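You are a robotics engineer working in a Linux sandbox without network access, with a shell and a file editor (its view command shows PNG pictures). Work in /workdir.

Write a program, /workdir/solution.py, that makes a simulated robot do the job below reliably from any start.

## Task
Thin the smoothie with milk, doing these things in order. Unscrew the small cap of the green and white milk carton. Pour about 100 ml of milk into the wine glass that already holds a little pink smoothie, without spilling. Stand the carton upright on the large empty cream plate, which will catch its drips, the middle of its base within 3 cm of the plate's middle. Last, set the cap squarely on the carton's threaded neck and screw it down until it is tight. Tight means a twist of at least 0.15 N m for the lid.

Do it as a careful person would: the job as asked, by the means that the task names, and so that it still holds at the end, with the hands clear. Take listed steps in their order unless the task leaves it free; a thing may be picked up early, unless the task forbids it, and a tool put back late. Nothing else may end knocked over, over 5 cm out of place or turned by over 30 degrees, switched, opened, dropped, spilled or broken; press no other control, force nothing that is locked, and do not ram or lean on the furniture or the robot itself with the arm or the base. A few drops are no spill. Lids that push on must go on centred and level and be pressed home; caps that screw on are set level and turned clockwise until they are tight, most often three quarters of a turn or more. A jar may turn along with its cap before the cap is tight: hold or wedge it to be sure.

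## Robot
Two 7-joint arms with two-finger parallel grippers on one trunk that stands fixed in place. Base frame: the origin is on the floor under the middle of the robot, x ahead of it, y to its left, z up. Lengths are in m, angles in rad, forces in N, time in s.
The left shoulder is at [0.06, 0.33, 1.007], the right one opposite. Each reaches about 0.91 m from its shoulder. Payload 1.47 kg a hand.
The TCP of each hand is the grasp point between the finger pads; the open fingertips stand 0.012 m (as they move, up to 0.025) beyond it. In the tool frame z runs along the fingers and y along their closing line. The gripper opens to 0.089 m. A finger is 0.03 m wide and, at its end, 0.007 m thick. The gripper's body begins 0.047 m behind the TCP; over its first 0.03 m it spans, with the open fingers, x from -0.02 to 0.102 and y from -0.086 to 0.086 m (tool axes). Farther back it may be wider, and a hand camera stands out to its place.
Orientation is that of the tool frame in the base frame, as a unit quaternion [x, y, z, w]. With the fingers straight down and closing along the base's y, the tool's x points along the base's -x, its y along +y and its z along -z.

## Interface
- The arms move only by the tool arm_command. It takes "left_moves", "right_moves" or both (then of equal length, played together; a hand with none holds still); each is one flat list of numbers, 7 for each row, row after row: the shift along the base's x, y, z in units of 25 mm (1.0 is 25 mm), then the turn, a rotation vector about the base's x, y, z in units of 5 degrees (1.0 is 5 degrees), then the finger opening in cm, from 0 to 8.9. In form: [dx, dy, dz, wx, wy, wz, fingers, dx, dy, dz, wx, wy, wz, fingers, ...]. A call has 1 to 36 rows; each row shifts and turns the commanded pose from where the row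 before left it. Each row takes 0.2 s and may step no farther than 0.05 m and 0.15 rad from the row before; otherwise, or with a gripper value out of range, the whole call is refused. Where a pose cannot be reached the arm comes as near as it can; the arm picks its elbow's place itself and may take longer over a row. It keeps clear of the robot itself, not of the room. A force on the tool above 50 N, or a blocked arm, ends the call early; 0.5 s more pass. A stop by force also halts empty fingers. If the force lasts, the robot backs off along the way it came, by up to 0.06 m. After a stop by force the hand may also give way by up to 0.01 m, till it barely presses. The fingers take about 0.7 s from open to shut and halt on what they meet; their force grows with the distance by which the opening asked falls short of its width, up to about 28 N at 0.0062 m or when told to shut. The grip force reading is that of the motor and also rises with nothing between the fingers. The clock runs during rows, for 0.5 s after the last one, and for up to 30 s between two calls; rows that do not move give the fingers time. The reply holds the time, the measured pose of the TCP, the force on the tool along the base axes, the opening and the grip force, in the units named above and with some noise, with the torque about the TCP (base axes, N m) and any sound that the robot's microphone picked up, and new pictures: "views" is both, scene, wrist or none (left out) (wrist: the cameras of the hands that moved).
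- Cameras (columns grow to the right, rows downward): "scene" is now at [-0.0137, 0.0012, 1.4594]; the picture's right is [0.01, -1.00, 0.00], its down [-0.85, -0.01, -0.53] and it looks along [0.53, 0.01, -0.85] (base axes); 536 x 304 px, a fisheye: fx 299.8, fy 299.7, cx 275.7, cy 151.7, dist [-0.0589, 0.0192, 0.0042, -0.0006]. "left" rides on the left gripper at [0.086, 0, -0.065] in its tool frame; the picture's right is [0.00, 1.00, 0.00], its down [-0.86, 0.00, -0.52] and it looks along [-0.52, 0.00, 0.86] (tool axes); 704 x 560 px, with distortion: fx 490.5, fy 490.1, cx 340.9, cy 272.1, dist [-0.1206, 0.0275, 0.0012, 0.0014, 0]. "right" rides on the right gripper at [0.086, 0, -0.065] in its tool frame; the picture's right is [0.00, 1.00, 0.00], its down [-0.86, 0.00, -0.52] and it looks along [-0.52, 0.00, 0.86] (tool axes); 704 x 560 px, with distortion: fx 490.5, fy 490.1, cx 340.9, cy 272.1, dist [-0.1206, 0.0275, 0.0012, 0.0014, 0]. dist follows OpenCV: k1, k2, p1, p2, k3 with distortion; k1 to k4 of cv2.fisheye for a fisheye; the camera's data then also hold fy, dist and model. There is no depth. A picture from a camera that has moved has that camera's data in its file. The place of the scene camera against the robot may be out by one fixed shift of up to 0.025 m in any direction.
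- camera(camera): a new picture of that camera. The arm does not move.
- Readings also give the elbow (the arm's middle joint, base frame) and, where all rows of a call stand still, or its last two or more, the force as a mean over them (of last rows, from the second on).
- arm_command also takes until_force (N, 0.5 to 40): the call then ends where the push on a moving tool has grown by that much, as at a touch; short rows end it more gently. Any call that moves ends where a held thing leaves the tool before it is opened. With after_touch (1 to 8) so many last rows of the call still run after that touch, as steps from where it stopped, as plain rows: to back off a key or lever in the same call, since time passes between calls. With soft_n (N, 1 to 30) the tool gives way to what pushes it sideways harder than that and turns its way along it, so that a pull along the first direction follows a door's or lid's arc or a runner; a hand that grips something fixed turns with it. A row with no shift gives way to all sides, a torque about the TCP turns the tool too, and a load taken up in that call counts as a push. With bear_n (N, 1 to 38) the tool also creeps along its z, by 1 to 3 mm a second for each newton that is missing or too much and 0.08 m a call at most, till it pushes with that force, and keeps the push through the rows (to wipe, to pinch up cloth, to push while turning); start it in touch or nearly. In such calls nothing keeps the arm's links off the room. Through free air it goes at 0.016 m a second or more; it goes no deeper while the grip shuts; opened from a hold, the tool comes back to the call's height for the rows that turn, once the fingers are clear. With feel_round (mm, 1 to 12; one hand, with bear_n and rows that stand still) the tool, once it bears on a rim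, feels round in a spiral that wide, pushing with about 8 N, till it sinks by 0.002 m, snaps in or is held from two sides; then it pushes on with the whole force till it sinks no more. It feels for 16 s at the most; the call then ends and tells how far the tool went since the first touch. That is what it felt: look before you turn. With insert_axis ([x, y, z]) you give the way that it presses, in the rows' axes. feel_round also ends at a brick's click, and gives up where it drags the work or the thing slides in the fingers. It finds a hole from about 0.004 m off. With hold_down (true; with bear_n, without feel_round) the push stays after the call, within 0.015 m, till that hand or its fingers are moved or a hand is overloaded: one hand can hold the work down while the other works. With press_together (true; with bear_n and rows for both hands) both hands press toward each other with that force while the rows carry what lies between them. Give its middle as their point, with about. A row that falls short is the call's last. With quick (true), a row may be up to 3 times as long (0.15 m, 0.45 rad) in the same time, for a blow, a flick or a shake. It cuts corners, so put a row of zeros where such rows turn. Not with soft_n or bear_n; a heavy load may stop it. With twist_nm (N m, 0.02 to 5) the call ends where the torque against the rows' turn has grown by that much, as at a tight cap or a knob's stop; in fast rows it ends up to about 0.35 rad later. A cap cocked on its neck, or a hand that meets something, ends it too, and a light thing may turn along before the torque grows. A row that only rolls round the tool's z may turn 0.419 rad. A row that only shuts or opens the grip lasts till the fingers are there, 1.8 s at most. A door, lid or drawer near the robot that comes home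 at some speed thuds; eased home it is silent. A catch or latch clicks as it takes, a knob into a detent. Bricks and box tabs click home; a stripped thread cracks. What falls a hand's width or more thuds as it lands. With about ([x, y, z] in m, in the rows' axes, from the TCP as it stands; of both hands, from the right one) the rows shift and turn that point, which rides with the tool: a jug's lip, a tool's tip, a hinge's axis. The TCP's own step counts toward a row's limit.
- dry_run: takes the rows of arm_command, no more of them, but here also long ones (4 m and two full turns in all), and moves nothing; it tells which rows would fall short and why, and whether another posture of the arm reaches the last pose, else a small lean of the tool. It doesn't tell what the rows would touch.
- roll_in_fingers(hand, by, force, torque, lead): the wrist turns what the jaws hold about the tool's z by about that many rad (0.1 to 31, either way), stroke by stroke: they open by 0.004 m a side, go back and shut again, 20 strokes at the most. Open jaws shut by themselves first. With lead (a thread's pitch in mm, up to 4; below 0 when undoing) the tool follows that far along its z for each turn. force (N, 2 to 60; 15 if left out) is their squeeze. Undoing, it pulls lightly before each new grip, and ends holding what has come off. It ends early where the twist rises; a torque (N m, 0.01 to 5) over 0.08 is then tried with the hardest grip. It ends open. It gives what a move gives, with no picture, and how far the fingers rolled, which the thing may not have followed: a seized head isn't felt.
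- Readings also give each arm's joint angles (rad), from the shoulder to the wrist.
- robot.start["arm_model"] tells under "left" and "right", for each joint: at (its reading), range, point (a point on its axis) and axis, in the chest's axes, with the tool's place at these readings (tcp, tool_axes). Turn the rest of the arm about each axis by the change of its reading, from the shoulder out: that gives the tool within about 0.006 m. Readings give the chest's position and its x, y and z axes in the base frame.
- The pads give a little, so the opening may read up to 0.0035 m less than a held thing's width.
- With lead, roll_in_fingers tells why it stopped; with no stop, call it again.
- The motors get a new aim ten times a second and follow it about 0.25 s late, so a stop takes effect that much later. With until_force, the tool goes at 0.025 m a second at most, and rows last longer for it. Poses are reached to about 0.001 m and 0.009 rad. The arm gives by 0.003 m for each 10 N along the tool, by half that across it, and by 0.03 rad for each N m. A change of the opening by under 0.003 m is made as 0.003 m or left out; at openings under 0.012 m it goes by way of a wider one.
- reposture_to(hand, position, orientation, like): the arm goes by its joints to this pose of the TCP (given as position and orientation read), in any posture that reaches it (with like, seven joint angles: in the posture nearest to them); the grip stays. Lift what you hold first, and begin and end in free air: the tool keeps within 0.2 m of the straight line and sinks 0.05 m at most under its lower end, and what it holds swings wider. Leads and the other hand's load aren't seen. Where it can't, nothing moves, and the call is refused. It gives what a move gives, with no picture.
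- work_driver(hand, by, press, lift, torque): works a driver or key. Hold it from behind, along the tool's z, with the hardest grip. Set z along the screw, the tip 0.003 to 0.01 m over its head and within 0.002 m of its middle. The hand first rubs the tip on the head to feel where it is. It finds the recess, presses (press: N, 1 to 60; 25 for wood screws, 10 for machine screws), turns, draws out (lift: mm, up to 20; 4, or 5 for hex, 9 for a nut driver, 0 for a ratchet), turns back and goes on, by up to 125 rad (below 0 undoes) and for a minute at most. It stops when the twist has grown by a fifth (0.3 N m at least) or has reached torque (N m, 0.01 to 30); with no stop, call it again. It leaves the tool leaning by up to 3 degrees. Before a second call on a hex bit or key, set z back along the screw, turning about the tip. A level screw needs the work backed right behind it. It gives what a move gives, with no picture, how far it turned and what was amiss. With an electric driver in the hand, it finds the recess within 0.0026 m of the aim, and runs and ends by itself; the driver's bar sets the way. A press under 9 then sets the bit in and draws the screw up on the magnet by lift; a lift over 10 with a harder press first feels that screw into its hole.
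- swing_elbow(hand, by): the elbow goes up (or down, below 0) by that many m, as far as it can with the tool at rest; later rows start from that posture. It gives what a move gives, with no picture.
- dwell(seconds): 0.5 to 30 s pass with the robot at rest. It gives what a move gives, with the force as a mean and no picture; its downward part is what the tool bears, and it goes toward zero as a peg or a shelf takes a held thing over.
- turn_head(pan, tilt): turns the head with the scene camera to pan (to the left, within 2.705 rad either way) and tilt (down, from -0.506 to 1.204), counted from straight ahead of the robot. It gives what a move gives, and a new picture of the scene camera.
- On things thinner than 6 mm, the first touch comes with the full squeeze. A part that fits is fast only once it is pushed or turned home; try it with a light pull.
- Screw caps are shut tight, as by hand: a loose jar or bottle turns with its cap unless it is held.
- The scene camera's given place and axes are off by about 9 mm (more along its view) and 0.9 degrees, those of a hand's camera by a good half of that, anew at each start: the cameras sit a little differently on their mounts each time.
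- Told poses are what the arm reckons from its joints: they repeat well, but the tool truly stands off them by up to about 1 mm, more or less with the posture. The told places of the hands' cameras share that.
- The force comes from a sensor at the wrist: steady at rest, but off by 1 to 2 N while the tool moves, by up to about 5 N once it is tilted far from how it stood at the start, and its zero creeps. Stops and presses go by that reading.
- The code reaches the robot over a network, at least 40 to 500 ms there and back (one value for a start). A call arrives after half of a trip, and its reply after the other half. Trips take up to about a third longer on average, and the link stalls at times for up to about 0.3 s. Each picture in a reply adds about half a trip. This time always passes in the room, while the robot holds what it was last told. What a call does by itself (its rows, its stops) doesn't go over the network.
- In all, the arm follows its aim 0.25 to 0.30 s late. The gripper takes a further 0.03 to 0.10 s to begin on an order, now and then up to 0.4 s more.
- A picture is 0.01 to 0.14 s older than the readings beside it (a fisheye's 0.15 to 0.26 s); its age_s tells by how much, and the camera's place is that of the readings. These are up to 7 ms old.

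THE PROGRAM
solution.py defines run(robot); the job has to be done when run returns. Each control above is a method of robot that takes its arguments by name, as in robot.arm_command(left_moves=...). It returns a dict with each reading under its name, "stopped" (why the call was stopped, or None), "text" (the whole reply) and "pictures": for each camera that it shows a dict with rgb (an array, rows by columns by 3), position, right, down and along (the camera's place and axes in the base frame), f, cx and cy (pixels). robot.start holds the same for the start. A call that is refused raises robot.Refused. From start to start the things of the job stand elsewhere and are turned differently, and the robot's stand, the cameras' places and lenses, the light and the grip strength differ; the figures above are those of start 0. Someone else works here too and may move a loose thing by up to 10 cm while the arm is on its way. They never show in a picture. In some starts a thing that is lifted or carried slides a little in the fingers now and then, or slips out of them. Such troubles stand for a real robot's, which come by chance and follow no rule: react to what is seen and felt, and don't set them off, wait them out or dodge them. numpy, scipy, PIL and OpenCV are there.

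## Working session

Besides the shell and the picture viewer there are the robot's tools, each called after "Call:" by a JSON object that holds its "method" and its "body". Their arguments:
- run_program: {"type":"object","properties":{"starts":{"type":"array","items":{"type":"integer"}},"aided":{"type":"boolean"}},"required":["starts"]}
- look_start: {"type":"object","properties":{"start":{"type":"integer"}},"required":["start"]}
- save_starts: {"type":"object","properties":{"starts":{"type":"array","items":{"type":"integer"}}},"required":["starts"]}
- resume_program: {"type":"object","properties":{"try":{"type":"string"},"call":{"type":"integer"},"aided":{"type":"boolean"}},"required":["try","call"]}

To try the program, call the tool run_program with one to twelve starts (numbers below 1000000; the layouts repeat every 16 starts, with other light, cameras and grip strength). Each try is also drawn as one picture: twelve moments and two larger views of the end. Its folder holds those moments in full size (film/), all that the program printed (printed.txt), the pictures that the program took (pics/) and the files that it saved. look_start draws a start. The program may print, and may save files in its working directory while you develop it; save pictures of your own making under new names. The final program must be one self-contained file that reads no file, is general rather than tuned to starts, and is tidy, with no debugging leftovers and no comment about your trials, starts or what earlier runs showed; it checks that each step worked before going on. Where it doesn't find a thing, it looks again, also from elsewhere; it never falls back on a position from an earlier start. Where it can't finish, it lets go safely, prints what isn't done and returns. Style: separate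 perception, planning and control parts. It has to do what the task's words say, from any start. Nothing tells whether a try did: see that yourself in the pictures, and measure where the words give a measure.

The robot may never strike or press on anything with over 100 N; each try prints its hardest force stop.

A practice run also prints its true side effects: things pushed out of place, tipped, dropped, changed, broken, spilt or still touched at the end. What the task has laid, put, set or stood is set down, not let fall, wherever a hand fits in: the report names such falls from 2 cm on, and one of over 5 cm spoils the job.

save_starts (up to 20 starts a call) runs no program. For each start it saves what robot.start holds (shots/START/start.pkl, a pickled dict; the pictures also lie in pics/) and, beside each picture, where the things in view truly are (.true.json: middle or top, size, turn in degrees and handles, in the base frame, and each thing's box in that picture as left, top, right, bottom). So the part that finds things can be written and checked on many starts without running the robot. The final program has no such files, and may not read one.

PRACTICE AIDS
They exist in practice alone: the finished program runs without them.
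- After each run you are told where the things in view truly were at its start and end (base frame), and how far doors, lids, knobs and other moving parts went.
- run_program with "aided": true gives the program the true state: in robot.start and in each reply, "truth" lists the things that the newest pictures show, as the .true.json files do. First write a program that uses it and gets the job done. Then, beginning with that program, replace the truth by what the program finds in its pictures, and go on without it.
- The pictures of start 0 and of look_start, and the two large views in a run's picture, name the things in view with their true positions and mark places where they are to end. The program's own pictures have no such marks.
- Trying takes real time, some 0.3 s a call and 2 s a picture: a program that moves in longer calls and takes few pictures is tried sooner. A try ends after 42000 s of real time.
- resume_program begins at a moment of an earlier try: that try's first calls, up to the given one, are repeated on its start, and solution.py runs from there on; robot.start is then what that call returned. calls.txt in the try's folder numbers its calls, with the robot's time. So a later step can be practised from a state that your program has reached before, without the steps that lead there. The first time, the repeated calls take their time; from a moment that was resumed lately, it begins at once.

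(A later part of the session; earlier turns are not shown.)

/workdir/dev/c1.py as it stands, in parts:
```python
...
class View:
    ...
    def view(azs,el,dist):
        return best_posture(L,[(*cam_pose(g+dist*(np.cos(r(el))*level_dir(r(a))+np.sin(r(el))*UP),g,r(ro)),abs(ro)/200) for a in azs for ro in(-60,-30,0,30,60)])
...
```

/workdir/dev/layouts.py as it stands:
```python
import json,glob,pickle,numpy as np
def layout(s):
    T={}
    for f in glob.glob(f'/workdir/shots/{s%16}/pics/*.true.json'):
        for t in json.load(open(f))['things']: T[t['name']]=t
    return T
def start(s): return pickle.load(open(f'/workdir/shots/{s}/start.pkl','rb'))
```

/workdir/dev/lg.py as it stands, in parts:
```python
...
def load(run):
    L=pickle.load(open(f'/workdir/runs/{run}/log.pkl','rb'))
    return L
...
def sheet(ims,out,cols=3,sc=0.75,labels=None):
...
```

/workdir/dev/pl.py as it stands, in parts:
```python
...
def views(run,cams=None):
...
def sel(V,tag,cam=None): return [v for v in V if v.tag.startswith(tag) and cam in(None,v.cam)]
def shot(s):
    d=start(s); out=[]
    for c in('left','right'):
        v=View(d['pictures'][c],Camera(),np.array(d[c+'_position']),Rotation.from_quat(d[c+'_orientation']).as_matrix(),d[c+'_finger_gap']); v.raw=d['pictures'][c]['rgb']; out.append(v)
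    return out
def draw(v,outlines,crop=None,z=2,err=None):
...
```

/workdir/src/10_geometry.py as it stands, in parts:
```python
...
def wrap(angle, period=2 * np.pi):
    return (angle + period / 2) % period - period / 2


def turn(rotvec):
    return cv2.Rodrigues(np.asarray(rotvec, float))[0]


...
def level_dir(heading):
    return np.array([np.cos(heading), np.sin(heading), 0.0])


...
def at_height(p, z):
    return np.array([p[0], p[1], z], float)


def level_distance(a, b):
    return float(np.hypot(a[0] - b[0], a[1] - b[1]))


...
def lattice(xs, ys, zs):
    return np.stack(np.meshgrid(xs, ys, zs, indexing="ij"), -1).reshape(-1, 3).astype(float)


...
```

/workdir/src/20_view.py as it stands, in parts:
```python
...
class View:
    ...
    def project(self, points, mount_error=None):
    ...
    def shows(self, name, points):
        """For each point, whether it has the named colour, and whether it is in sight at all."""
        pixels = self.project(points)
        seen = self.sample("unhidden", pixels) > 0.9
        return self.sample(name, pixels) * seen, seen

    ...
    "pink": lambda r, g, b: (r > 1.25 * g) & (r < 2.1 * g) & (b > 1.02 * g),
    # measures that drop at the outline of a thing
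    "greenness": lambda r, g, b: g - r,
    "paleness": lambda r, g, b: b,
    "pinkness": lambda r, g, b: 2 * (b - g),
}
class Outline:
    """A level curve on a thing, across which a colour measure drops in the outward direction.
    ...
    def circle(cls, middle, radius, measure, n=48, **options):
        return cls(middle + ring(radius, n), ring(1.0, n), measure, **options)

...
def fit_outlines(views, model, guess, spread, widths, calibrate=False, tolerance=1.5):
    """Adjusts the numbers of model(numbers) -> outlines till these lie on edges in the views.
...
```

View /workdir/v/a.png

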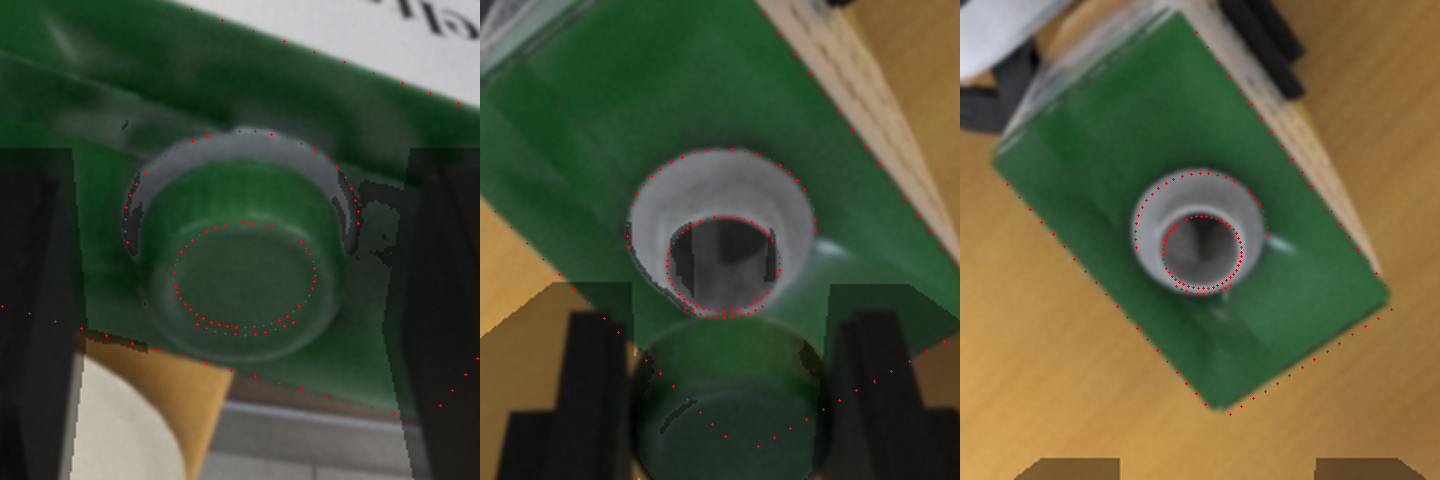

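```bash
cd /workdir; cat > src/05_const.py <<'E'
# Sizes are in metres, angles in radians, forces in newtons, volumes in millilitres.
ROW_TIME = 0.2
OPEN = 0.089
WOOD = np.array([168.0, 127.0, 67.0])
MOUNT_SPREAD = np.array([0.004] * 3 + [0.008] * 3)
TABLE_GUESS = 0.76

# The carton, measured from the middle of the white flange round its neck.
CARTON_LENGTH, CARTON_WIDTH, CARTON_HEIGHT = 0.090, 0.061, 0.1925
FLANGE_RADIUS, BORE_RADIUS, NECK_HEIGHT = 0.016, 0.009, 0.0102
CAP_RADIUS, CAP_HEIGHT, CAP_CLEARANCE = 0.0135, 0.011, 0.003

# The plate and the wine glass, measured from the table.
PLATE_RADIUS, PLATE_RIM, PLATE_FLOOR = 0.100, 0.020, 0.009
GLASS_RIM, POOL_GUESS = 0.199, 0.110
E
cat > src/30_things.py <<'E'
# ---------------------------------------------------------------------------
# Perception: finding the things
# ---------------------------------------------------------------------------

CELL = 0.005
GRID_X, GRID_Y = np.arange(0.15, 1.05, CELL), np.arange(-0.65, 0.65, CELL)
STENCIL = lattice(CELL * np.arange(-28, 29), CELL * np.arange(-28, 29), [0]).reshape(57, 57, 3)
STENCIL_RADIUS = np.linalg.norm(STENCIL, axis=2)


class TopView:
    """One colour of several views, laid out on a level plane."""

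    def __init__(self, views, name, z):
        self.cells = lattice(GRID_X, GRID_Y, [z])
        layers = np.array([view.shows(name, self.cells) for view in views], np.float32)
        self.has, self.seen = layers.sum(axis=0).reshape(2, len(GRID_X), len(GRID_Y))

    def mean(self, stencil, unseen=0.0):
        """The colour's mean under the stencil, set on each cell in turn."""
        has, seen = (cv2.filter2D(layer, -1, stencil.astype(np.float32) / stencil.sum(),
                                  borderType=cv2.BORDER_CONSTANT) for layer in (self.has, self.seen))
        missing = np.maximum(0.5 - seen, 0)
        return (has + missing * unseen) / (seen + missing)

    def peaks(self, score, least):
        """The places where a score is highest, best first."""
        tops = np.flatnonzero((score == ndimage.maximum_filter(score, 11)) & (score > least))
        tops = tops[np.argsort(-score.flat[tops])][:4]
        return [(self.cells[i], i) for i in tops]


def between(inner, outer):
    return (STENCIL_RADIUS >= inner) & (STENCIL_RADIUS <= outer)


def carton_candidates(views, z):
    """Green rectangles of the size of the carton's top, at its height."""
    green = TopView(views, "green", z)
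    yaws, scores = np.radians(np.arange(0, 180, 10)), []
    for yaw in yaws:
        beyond = np.maximum(np.abs(STENCIL @ level_dir(yaw)) - CARTON_LENGTH / 2,
                            np.abs(STENCIL @ level_dir(yaw + np.pi / 2)) - CARTON_WIDTH / 2)
        scores.append(green.mean(beyond < 0) - green.mean((beyond > 0) & (beyond < 0.02), unseen=0.5))
    best = np.argmax(scores, axis=0)
    return [(place, yaws[best.flat[i]], np.max(scores, axis=0).flat[i]) for place, i in green.peaks(np.max(scores, axis=0), 0.3)]


def plate_candidates(views, z):
    """Cream discs of the plate's size with bare wood round them."""
    cream, wood = TopView(views, "cream", z), TopView(views, "wood", z)
    score = cream.mean(between(0, PLATE_RADIUS)) * wood.mean(between(PLATE_RADIUS, PLATE_RADIUS + 0.02))
    return [(place, score.flat[i]) for place, i in cream.peaks(score, 0.2)]


def pool_candidates(views, z):
    """Small pink discs at about the height of the smoothie in the glass."""
    pink = TopView(views, "rosiness", z)
    score = pink.mean(between(0, 0.026)) - pink.mean(between(0.034, 0.05), unseen=0.5)
    return [(place, score.flat[i]) for place, i in pink.peaks(score, 0.05)]
E
python3 - <<'E'
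s=open('/workdir/src/20_view.py').read()
s=s.replace('''    # measures''','''    "rosiness": lambda r, g, b: np.clip(np.minimum(b / g - 0.85, r / g - 1.1) / 0.25, 0, 1),
    # measures''')
open('/workdir/src/20_view.py','w').write(s)
E
cat > dev/t3.py <<'E'
from pl import *
import time
for s in range(32):
    V=shot(s); T=layout(s); t0=time.time()
    c=np.array(T['long life milk carton']['centre']); cy=np.radians(T['long life milk carton']['yaw']); p=np.array(T['side plate']['centre'])
    import json,glob
    g=[t for f in glob.glob(f'/workdir/shots/{s%16}/pics/*.true.json') for t in json.load(open(f))['things'] if t['name']=='wine glass' and t['yaw']!=-90.0][0]['centre']
    C=carton_candidates(V,0.951); P=plate_candidates(V,0.78); G=pool_candidates(V,0.87)
    print(s,'C',['%.0f %.0f %.2f'%(1e3*level_distance(a,c),np.degrees(wrap(y-cy,np.pi)),q) for a,y,q in C],'P',['%.0f %.2f'%(1e3*level_distance(a,p),q) for a,q in P],'G',['%.0f %.2f'%(1e3*level_distance(a,g),q) for a,q in G],g[:2],'%.1f'%(time.time()-t0))
E
cd dev; python3 t3.py
```

```text
0 C ['5 3 0.87', '406 -47 0.58'] P ['6 0.79', '636 0.42', '337 0.34', '446 0.21'] G ['23 0.71', '607 0.52', '296 0.39', '161 0.32'] [0.861, 0.124] 0.3
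1 C ['7 3 0.80', '533 -37 0.51', '538 -37 0.51', '543 -37 0.51'] P ['13 0.77', '820 0.43', '685 0.29', '595 0.27'] G ['8 0.71', '579 0.51', '266 0.38', '233 0.37'] [0.813, 0.037] 0.3
2 C ['5 4 0.81', '317 84 0.54', '322 84 0.54', '327 84 0.54'] P ['2 0.72', '411 0.48'] G ['5 0.61', '273 0.34', '113 0.30', '569 0.27'] [0.78, 0.011] 0.3
3 C ['2 -1 0.81', '482 -11 0.77'] P ['5 0.88', '775 0.43', '697 0.38', '544 0.25'] G ['6 0.85', '258 0.41', '347 0.37', '188 0.36'] [0.584, -0.141] 0.3
4 C ['15 9 0.66', '345 -51 0.49', '330 -51 0.49', '325 -51 0.49'] P ['9 0.72', '772 0.41', '427 0.26', '558 0.23'] G ['6 0.77', '474 0.50', '313 0.36', '219 0.35'] [0.71, -0.006] 0.3
5 C ['9 -1 0.88', '513 -51 0.65'] P ['1 0.92', '683 0.42', '386 0.38'] G ['14 0.91', '100 0.45', '157 0.40', '215 0.35'] [0.771, -0.079] 0.3
6 C ['10 2 0.79', '428 -78 0.54', '438 -78 0.54', '433 -78 0.54'] P ['3 0.85', '666 0.37', '418 0.33', '574 0.23'] G ['18 0.93', '684 0.56', '268 0.39', '398 0.35'] [0.793, 0.138] 0.3
7 C ['1 4 0.84', '551 84 0.53'] P ['4 0.88', '900 0.35', '843 0.32', '542 0.31'] G ['6 0.90', '564 0.42', '209 0.36', '274 0.34'] [0.811, 0.104] 0.3
8 C ['7 2 0.82', '433 -28 0.48', '438 -28 0.48', '415 -28 0.48'] P ['7 0.93', '543 0.38'] G ['4 0.94', '698 0.48', '409 0.39', '226 0.32'] [0.77, 0.199] 0.2
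9 C ['0 0 0.85', '472 50 0.47', '477 50 0.47', '473 50 0.47'] P ['5 0.90', '786 0.42', '486 0.26', '816 0.25'] G ['6 0.89', '597 0.37', '333 0.34', '196 0.33'] [0.656, 0.091] 0.2
10 C ['5 2 0.71', '387 -48 0.53', '396 -48 0.53', '391 -48 0.53'] P ['6 0.88', '468 0.48', '367 0.26', '657 0.21'] G ['12 0.94', '394 0.37', '694 0.34', '91 0.29'] [0.762, 0.178] 0.2
11 C ['4 -4 0.77'] P ['3 0.83', '629 0.37', '220 0.29', '147 0.25'] G ['13 0.83', '212 0.40', '286 0.32', '507 0.32'] [0.648, 0.056] 0.3
12 C ['1 4 0.77', '393 24 0.51', '398 24 0.51', '403 24 0.51'] P ['0 0.83', '570 0.37', '565 0.37', '695 0.27'] G ['11 0.97', '639 0.35', '212 0.31', '338 0.29'] [0.737, 0.078] 0.3
13 C ['7 -2 0.75', '374 8 0.43'] P ['4 0.83', '568 0.43', '659 0.40', '531 0.39'] G ['12 0.81', '268 0.32', '225 0.31', '481 0.31'] [0.755, -0.072] 0.3
14 C ['8 3 0.81', '519 3 0.76'] P ['9 0.75', '601 0.44', '510 0.40', '636 0.38'] G ['32 0.89', '124 0.44', '671 0.36', '269 0.33'] [0.77, 0.1] 0.2
15 C ['8 6 0.74', '579 -74 0.59'] P ['4 0.82', '597 0.40', '489 0.29', '466 0.25'] G ['3 0.94', '629 0.45', '247 0.42', '328 0.41'] [0.784, 0.063] 0.3
16 C ['5 3 0.75', '405 -17 0.42'] P ['4 0.87', '649 0.36', '348 0.34', '715 0.29'] G ['9 0.61', '158 0.33', '120 0.30', '288 0.27'] [0.861, 0.124] 0.3
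17 C ['4 3 0.72', '533 73 0.60'] P ['4 0.72', '851 0.37', '674 0.24', '591 0.22'] G ['7 0.61', '236 0.40', '267 0.38', '212 0.36'] [0.813, 0.037] 0.3
18 C ['2 4 0.79', '322 84 0.56', '327 84 0.56', '332 84 0.56'] P ['5 0.72', '377 0.52'] G ['6 0.51', '268 0.34', '548 0.33', '131 0.31'] [0.78, 0.011] 0.3
19 C ['2 -1 0.81', '479 -21 0.51'] P ['8 0.87', '758 0.41', '540 0.28'] G ['11 0.90', '410 0.47', '275 0.36', '187 0.35'] [0.584, -0.141] 0.3
20 C ['15 -1 0.71'] P ['22 0.79', '766 0.32', '446 0.28', '892 0.26'] G ['13 0.93', '478 0.45', '307 0.36', '218 0.34'] [0.71, -0.006] 0.3
21 C ['9 -1 0.84', '488 -71 0.45', '482 89 0.43', '477 -71 0.43'] P ['6 0.80', '639 0.41', '565 0.36', '586 0.35'] G ['14 0.71', '510 0.45', '84 0.35', '195 0.35'] [0.771, -0.079] 0.2
22 C ['2 2 0.63', '437 -88 0.47'] P ['10 0.78', '652 0.38', '429 0.30', '584 0.27'] G ['27 0.93', '676 0.45', '267 0.34', '389 0.34'] [0.793, 0.138] 0.2
23 C ['4 4 0.86', '554 -76 0.68'] P ['4 0.83', '825 0.40', '784 0.38', '723 0.30'] G ['8 0.88', '70 0.49', '580 0.43', '209 0.41'] [0.811, 0.104] 0.2
24 C ['2 2 0.82', '443 -28 0.50', '425 -28 0.50', '430 -28 0.50'] P ['3 0.94', '593 0.41'] G ['6 0.94', '707 0.48', '419 0.38', '233 0.34'] [0.77, 0.199] 0.2
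25 C ['5 0 0.81', '489 50 0.54', '494 50 0.54', '480 50 0.54'] P ['5 0.87', '722 0.43', '673 0.40', '817 0.33'] G ['4 0.90', '333 0.33', '300 0.33', '597 0.32'] [0.656, 0.091] 0.2
26 C ['1 2 0.79', '389 -48 0.51', '399 -48 0.51', '394 -48 0.51'] P ['3 0.88', '635 0.28', '385 0.25', '789 0.21'] G ['8 0.93', '325 0.40', '389 0.37', '689 0.37'] [0.762, 0.178] 0.3
27 C ['6 -4 0.76', '216 -24 0.50', '221 -24 0.50', '216 -24 0.50'] P ['4 0.86', '570 0.39', '425 0.33', '516 0.31'] G ['8 0.89', '284 0.32', '287 0.32', '202 0.30'] [0.648, 0.056] 0.2
28 C ['4 4 0.85', '400 -76 0.49'] P ['0 0.86', '551 0.27', '695 0.26', '258 0.21'] G ['13 0.87', '181 0.32', '638 0.29', '328 0.28'] [0.737, 0.078] 0.2
29 C ['6 8 0.77', '372 18 0.47'] P ['3 0.84', '545 0.44', '449 0.34', '243 0.32'] G ['10 0.83', '495 0.36', '303 0.35', '196 0.31'] [0.755, -0.072] 0.2
30 C ['8 3 0.84', '512 73 0.48', '469 -87 0.42'] P ['5 0.81', '603 0.42', '529 0.35', '503 0.35'] G ['10 0.95', '657 0.46', '122 0.44', '360 0.42'] [0.77, 0.1] 0.2
31 C ['12 -4 0.72', '615 6 0.58'] P ['11 0.81', '613 0.41', '469 0.30', '425 0.28'] G ['27 0.91', '644 0.40', '338 0.32', '181 0.32'] [0.784, 0.063] 0.2
```

```bash
cd /workdir; cat > dev/t4.py <<'E'
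from pl import *
V=views('006_start0'); V[0].camera.mount_error=np.array([-0.0058,0.0049,-0.008,-0.0035,-0.008,-0.002])
P=sel(V,'glass1')+sel(V,'pour','left')
g=np.array(P[0].T['wine glass']['centre']); print(g,P[0].T['wine glass'])
print([ (v.tag,v.st['time_s']) for v in P])
ims=[]
for v in [P[i] for i in (0,3,5,6,7,8,9,10) if i<len(P)]:
    c=v.project(at_height(g,0.885))[0].astype(int); sl=np.s_[c[1]-90:c[1]+90,c[0]-90:c[0]+90]
    ims.append(np.clip(v.rgb[sl]*1.3,0,255).astype(np.uint8))
    r,gg,b=cv2.split(v.rgb+6); m=np.clip((b/gg-0.7)*450,0,255)[sl]
    ims.append(np.dstack([m]*3).astype(np.uint8))
sheet(ims[0::2][:4]+ims[1::2][:4]+ims[0::2][4:]+ims[1::2][4:],'../v/a.png',4,1.8)
E
cd dev; python3 t4.py
```

```text
[0.861 0.124 0.86 ] {'name': 'wine glass', 'centre': [0.861, 0.124, 0.86], 'size': [0.077, 0.077, 0.2], 'yaw': 54.0, 'tilt': 0, 'foot_top_z': [0.76, 0.959]}
[('glass1', 110.7), ('pour0', 128.0), ('pour 91.4', 138.8), ('pour 92.8', 144.9), ('pour 94.2', 150.9), ('pour 94.9', 154.0), ('pour 95.6', 157.1), ('pour 96.3', 160.2), ('pour 97.0', 163.3), ('poured', 170.8), ('poured2', 173.7)]
```

View /workdir/v/a.png

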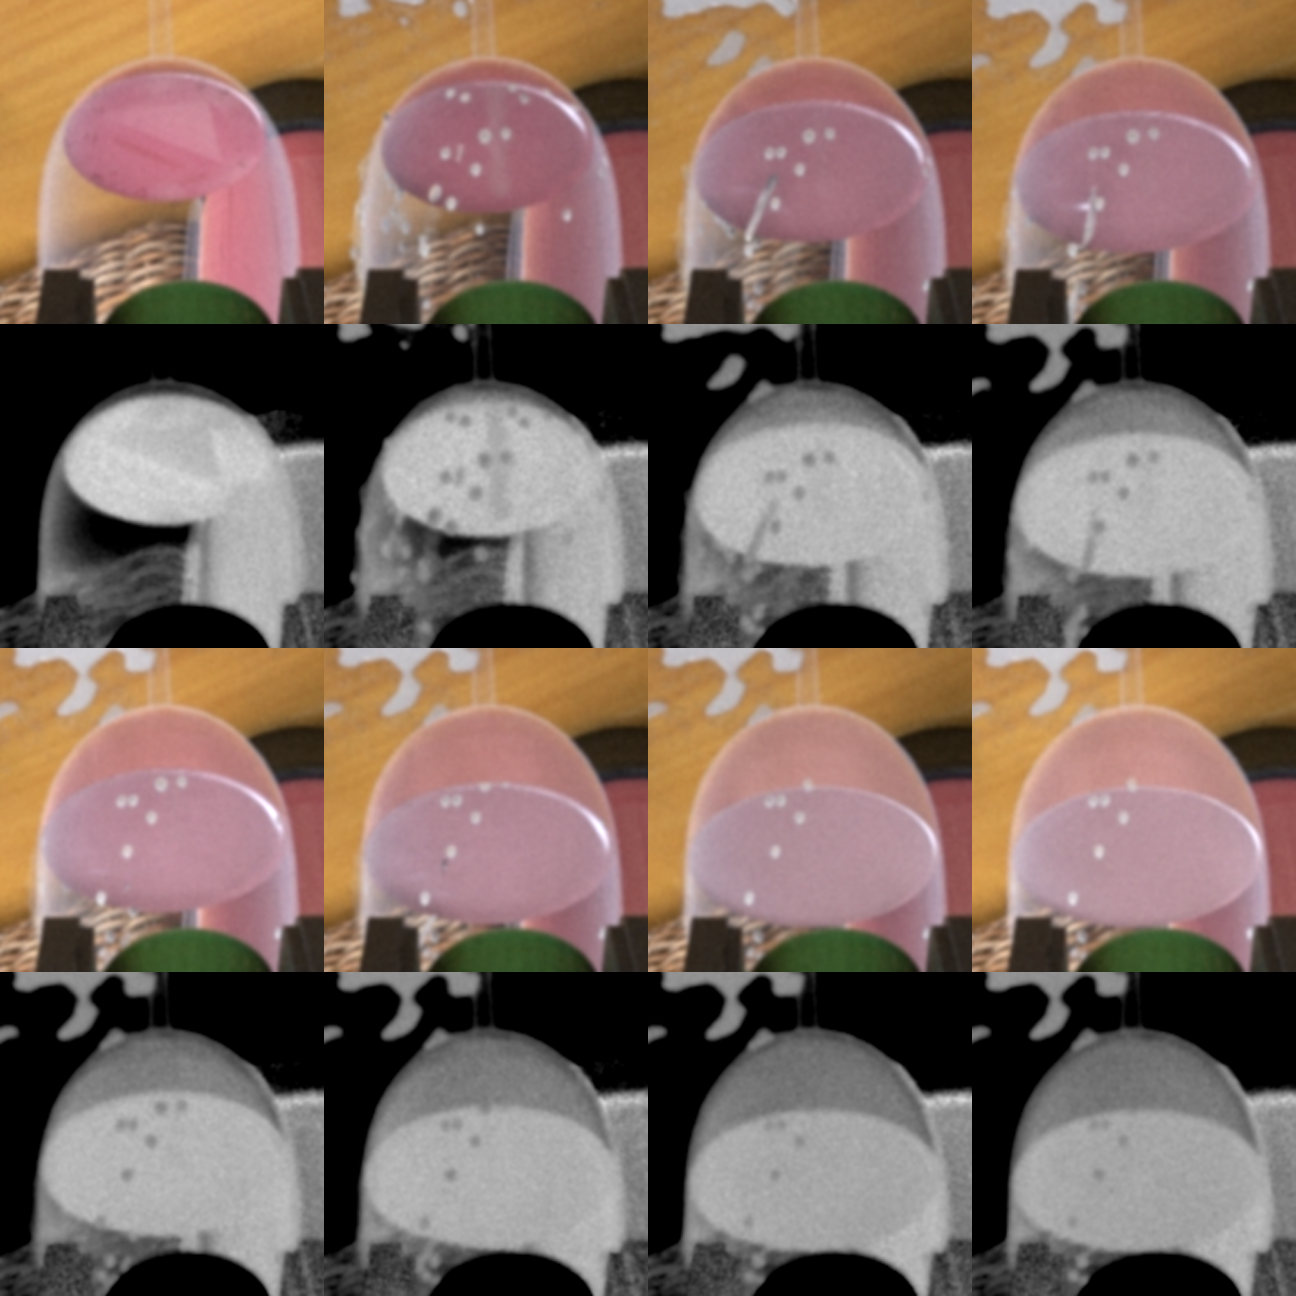

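```bash
cd /workdir; sed -i 's|"pinkness": lambda r, g, b: 2 \* (b - g),|"pinkness": lambda r, g, b: 150 * b / g,|' src/20_view.py; cat > dev/t4.py <<'E'
from pl import *
V=views('006_start0'); V[0].camera.mount_error=np.array([-0.0058,0.0049,-0.008,-0.0035,-0.008,-0.002])
P=sel(V,'glass1')+sel(V,'pour','left')
g=np.array(P[0].T['wine glass']['centre'])
m=lambda x:[Outline.circle(x[:3],x[3],'pinkness',n=64)]
x,q,_=fit_outlines(P[:1],m,[g[0],g[1],0.87,0.029],[.002,.002,.01,.005],(14,8,4,3)); print(x,q)
x0=x.copy(); ims=[]; vol=0
for v in P:
    zs=np.arange(x[2]-0.002,x[2]+0.012,0.001); best=None
    for z in zs:
        y,q,_=fit_outlines([v],m,[x0[0],x0[1],z,x[3]+0.0005],[1e-5,1e-5,.003,.002],(4,3))
        if best is None or q[0]>best[1][0]: best=(y,q)
    y,q=best; vol+=np.pi*(y[3]**2+x[3]**2+x[3]*y[3])/3*(y[2]-x[2])*1e6; x=y
    print(v.tag,v.st['time_s'],x,q,'%.1f'%vol); ims.append(draw(v,m(x),180,2))
sheet(ims[::2],'../v/a.png',3,1)
E
cd dev; python3 t4.py; cat ../runs/006_start0/*.txt | grep -i -n "ml\b" | head; ls ../runs/006_start0
```

```text
[0.8617 0.1252 0.8751 0.0343] [0.4375]
glass1 110.7 [0.8617 0.1252 0.875  0.0343] [0.4375] -0.3
pour0 128.0 [0.8617 0.1252 0.876  0.0337] [0.5156] 3.3
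pour 91.4 138.8 [0.8617 0.1252 0.8769 0.0345] [0.4844] 6.7
pour 92.8 144.9 [0.8617 0.1252 0.8795 0.0356] [0.4688] 16.5
pour 94.2 150.9 [0.8617 0.1252 0.8871 0.0366] [0.375] 47.7
pour 94.9 154.0 [0.8617 0.1252 0.8911 0.0376] [0.5] 65.0
pour 95.6 157.1 [0.8617 0.1252 0.895  0.038 ] [0.4688] 82.7
pour 96.3 160.2 [0.8617 0.1252 0.8993 0.0385] [0.4355] 102.4
pour 97.0 163.3 [0.8617 0.1252 0.9044 0.0388] [0.4237] 126.2
poured 170.8 [0.8617 0.1252 0.9055 0.0385] [0.4576] 131.2
poured2 173.7 [0.8617 0.1252 0.9056 0.0386] [0.4576] 132.0
calls.txt
film
film.png
log.pkl
pics
printed.txt
solution.py
```

View /workdir/v/a.png

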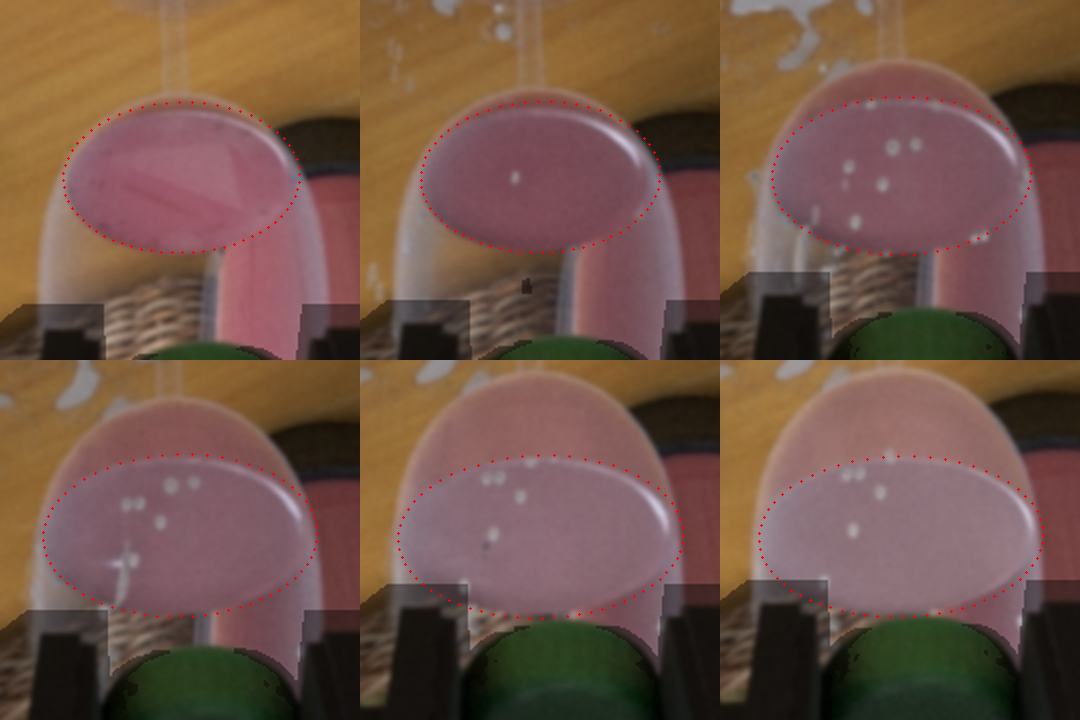

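```bash
cd /workdir; cat > dev/t5.py <<'E'
from pl import *
V=views('006_start0'); V[0].camera.mount_error=np.array([-0.0058,0.0049,-0.008,-0.0035,-0.008,-0.002])
P=sel(V,'glass1')+sel(V,'pour','left')
g=np.array(P[0].T['wine glass']['centre'])
rows=[[],[],[]]
for v in [P[i] for i in (0,1,4,9)]:
    c=v.project(at_height(g,0.885))[0].astype(int); sl=np.s_[c[1]-80:c[1]+70,c[0]-85:c[0]+85]
    r,gg,b=cv2.split(v.rgb+6)
    for k,m in enumerate([(b/gg-0.85)*800,(b/r-0.5)*600,(b*b/r/gg-0.5)*500]): rows[k].append(np.dstack([np.clip(m,0,255)[sl]]*3).astype(np.uint8))
    print(v.rgb[c[1]-60:c[1]+20:5,c[0]].round().astype(int).tolist())
sheet(sum(rows,[]),'../v/a.png',4,2)
E
cd dev; python3 t5.py
```

```text
[[164, 129, 93], [148, 102, 79], [141, 99, 100], [147, 104, 114], [147, 100, 111], [151, 97, 111], [157, 106, 117], [160, 107, 120], [162, 107, 120], [161, 101, 116], [155, 88, 104], [157, 89, 104], [149, 83, 97], [154, 90, 105], [152, 90, 104], [151, 95, 107]]
[[148, 118, 88], [137, 97, 79], [122, 89, 90], [118, 86, 95], [116, 82, 92], [116, 79, 89], [117, 81, 89], [120, 83, 91], [119, 80, 89], [119, 78, 87], [117, 70, 82], [117, 70, 81], [113, 67, 75], [119, 72, 82], [119, 73, 83], [121, 78, 86]]
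[[144, 112, 84], [137, 94, 78], [127, 80, 75], [127, 78, 74], [125, 80, 84], [122, 87, 97], [123, 85, 94], [122, 84, 93], [125, 90, 99], [139, 128, 129], [130, 98, 106], [129, 86, 97], [130, 89, 98], [129, 88, 98], [130, 88, 98], [128, 86, 94]]
[[150, 119, 89], [154, 118, 103], [138, 101, 93], [142, 103, 98], [142, 104, 99], [145, 105, 100], [148, 108, 104], [148, 108, 103], [148, 109, 105], [155, 133, 131], [136, 114, 122], [137, 110, 118], [135, 109, 117], [138, 112, 119], [138, 112, 120], [137, 111, 118]]
```

View /workdir/v/a.png

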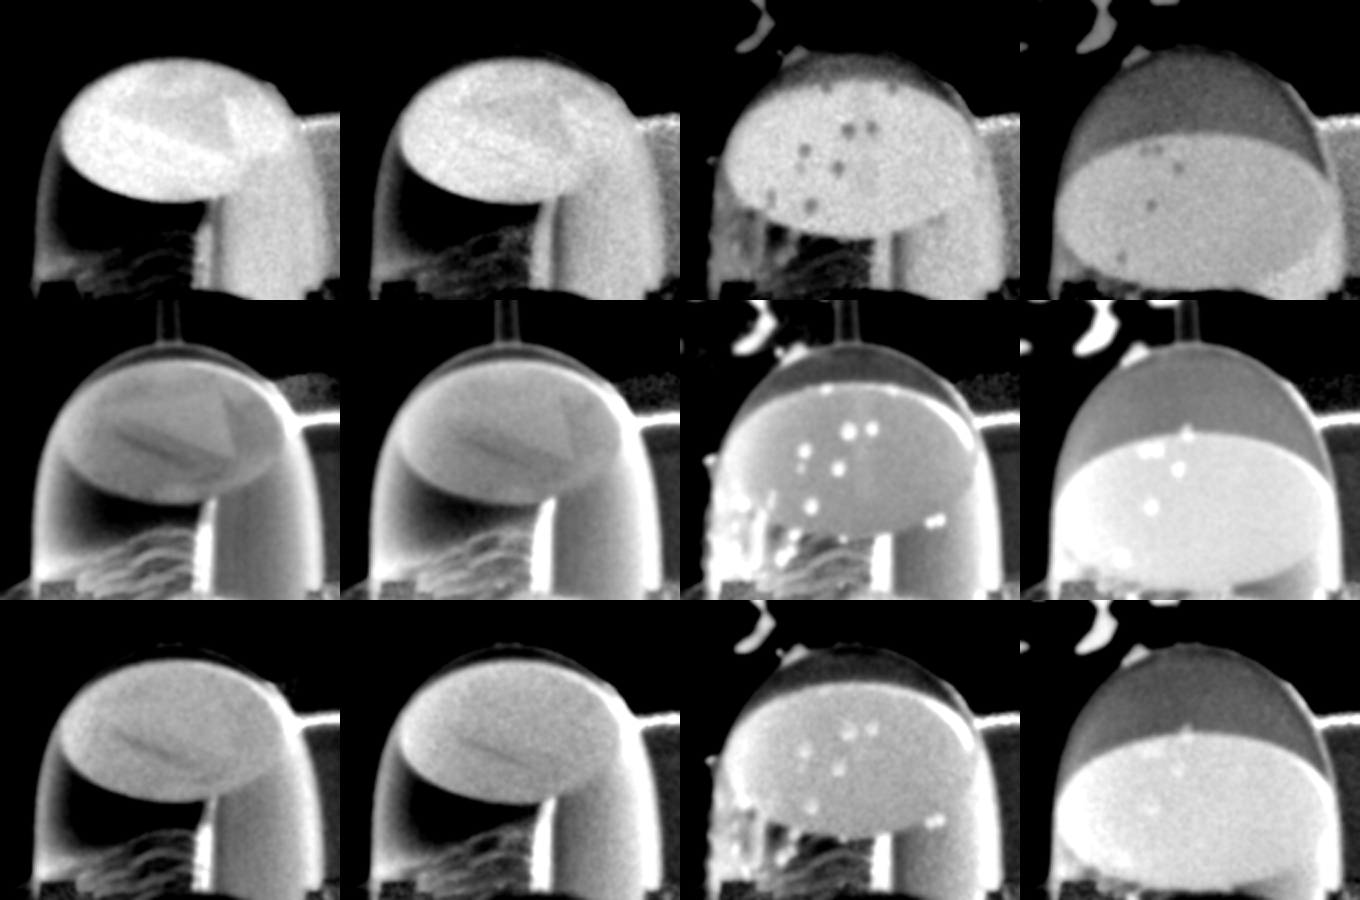

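```bash
cd /workdir; cat > dev/t4.py <<'E'
from pl import *
COLOURS['p1']=lambda r,g,b:300*np.maximum(b/g,0.92)
COLOURS['p2']=lambda r,g,b:200*np.clip(b*b/(r*g),0.55,1.0)
V=views('006_start0'); V[0].camera.mount_error=np.array([-0.0058,0.0049,-0.008,-0.0035,-0.008,-0.002])
P=sel(V,'glass1')+sel(V,'pour','left')
g=np.array(P[0].T['wine glass']['centre']); ims=[]
for name in('p1','p2'):
  m=lambda x:[Outline.circle(x[:3],x[3],name,n=64)]
  x,q,_=fit_outlines(P[:1],m,[g[0],g[1],0.873,0.031],[.002,.002,.01,.005],(14,8,4,3)); print(x,q)
  x0=x.copy(); vol=0
  for v in P:
    zs=np.arange(x[2]-0.002,x[2]+0.012,0.002); best=None
    for z in zs:
        y,q,_=fit_outlines([v],m,[x0[0],x0[1],z,x[3]+0.0005],[1e-5,1e-5,.003,.002],(4,3))
        if best is None or q[0]>best[1][0]: best=(y,q)
    y,q=best; vol+=np.pi*(y[3]**2+x[3]**2+x[3]*y[3])/3*(y[2]-x[2])*1e6; x=y
    print(v.tag,v.st['time_s'],x,q,'%.1f'%vol)
    if v.tag in('glass1','pour 94.2','poured'): ims.append(draw(v,m(x),180,2))
sheet(ims,'../v/a.png',3,1)
E
cd dev; python3 t4.py
```

```text
[0.8614 0.1247 0.8759 0.0324] [0.6719]
glass1 110.7 [0.8614 0.1247 0.876  0.0323] [0.75] 0.2
pour0 128.0 [0.8614 0.1247 0.8759 0.0327] [0.6719] -0.3
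pour 91.4 138.8 [0.8614 0.1247 0.8766 0.0336] [0.7188] 2.4
pour 92.8 144.9 [0.8614 0.1247 0.8793 0.0348] [0.625] 12.3
pour 94.2 150.9 [0.8614 0.1247 0.8868 0.0363] [0.4844] 41.7
pour 94.9 154.0 [0.8614 0.1247 0.8906 0.0376] [0.5781] 58.3
pour 95.6 157.1 [0.8614 0.1247 0.8949 0.0379] [0.5938] 77.3
pour 96.3 160.2 [0.8614 0.1247 0.8992 0.0384] [0.6129] 97.0
pour 97.0 163.3 [0.8614 0.1247 0.9039 0.0383] [0.55] 118.8
poured 170.8 [0.8614 0.1247 0.9052 0.0382] [0.5763] 124.7
poured2 173.7 [0.8614 0.1247 0.9059 0.0386] [0.5439] 128.2
[0.8614 0.1246 0.8759 0.0325] [0.6562]
glass1 110.7 [0.8614 0.1246 0.8759 0.0325] [0.7188] -0.0
pour0 128.0 [0.8614 0.1246 0.8759 0.0329] [0.5781] 0.0
pour 91.4 138.8 [0.8614 0.1246 0.8774 0.0332] [0.5156] 4.8
pour 92.8 144.9 [0.8614 0.1246 0.8802 0.0341] [0.5] 15.0
pour 94.2 150.9 [0.8614 0.1246 0.8873 0.0364] [0.4219] 42.8
pour 94.9 154.0 [0.8614 0.1246 0.8908 0.0372] [0.4688] 57.7
pour 95.6 157.1 [0.8614 0.1246 0.895  0.0376] [0.5312] 76.1
pour 96.3 160.2 [0.8614 0.1246 0.8994 0.0383] [0.6452] 95.9
pour 97.0 163.3 [0.8614 0.1246 0.9042 0.0382] [0.6102] 117.8
poured 170.8 [0.8614 0.1246 0.9055 0.0382] [0.7241] 123.9
poured2 173.7 [0.8614 0.1246 0.9054 0.0382] [0.7119] 123.4
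```

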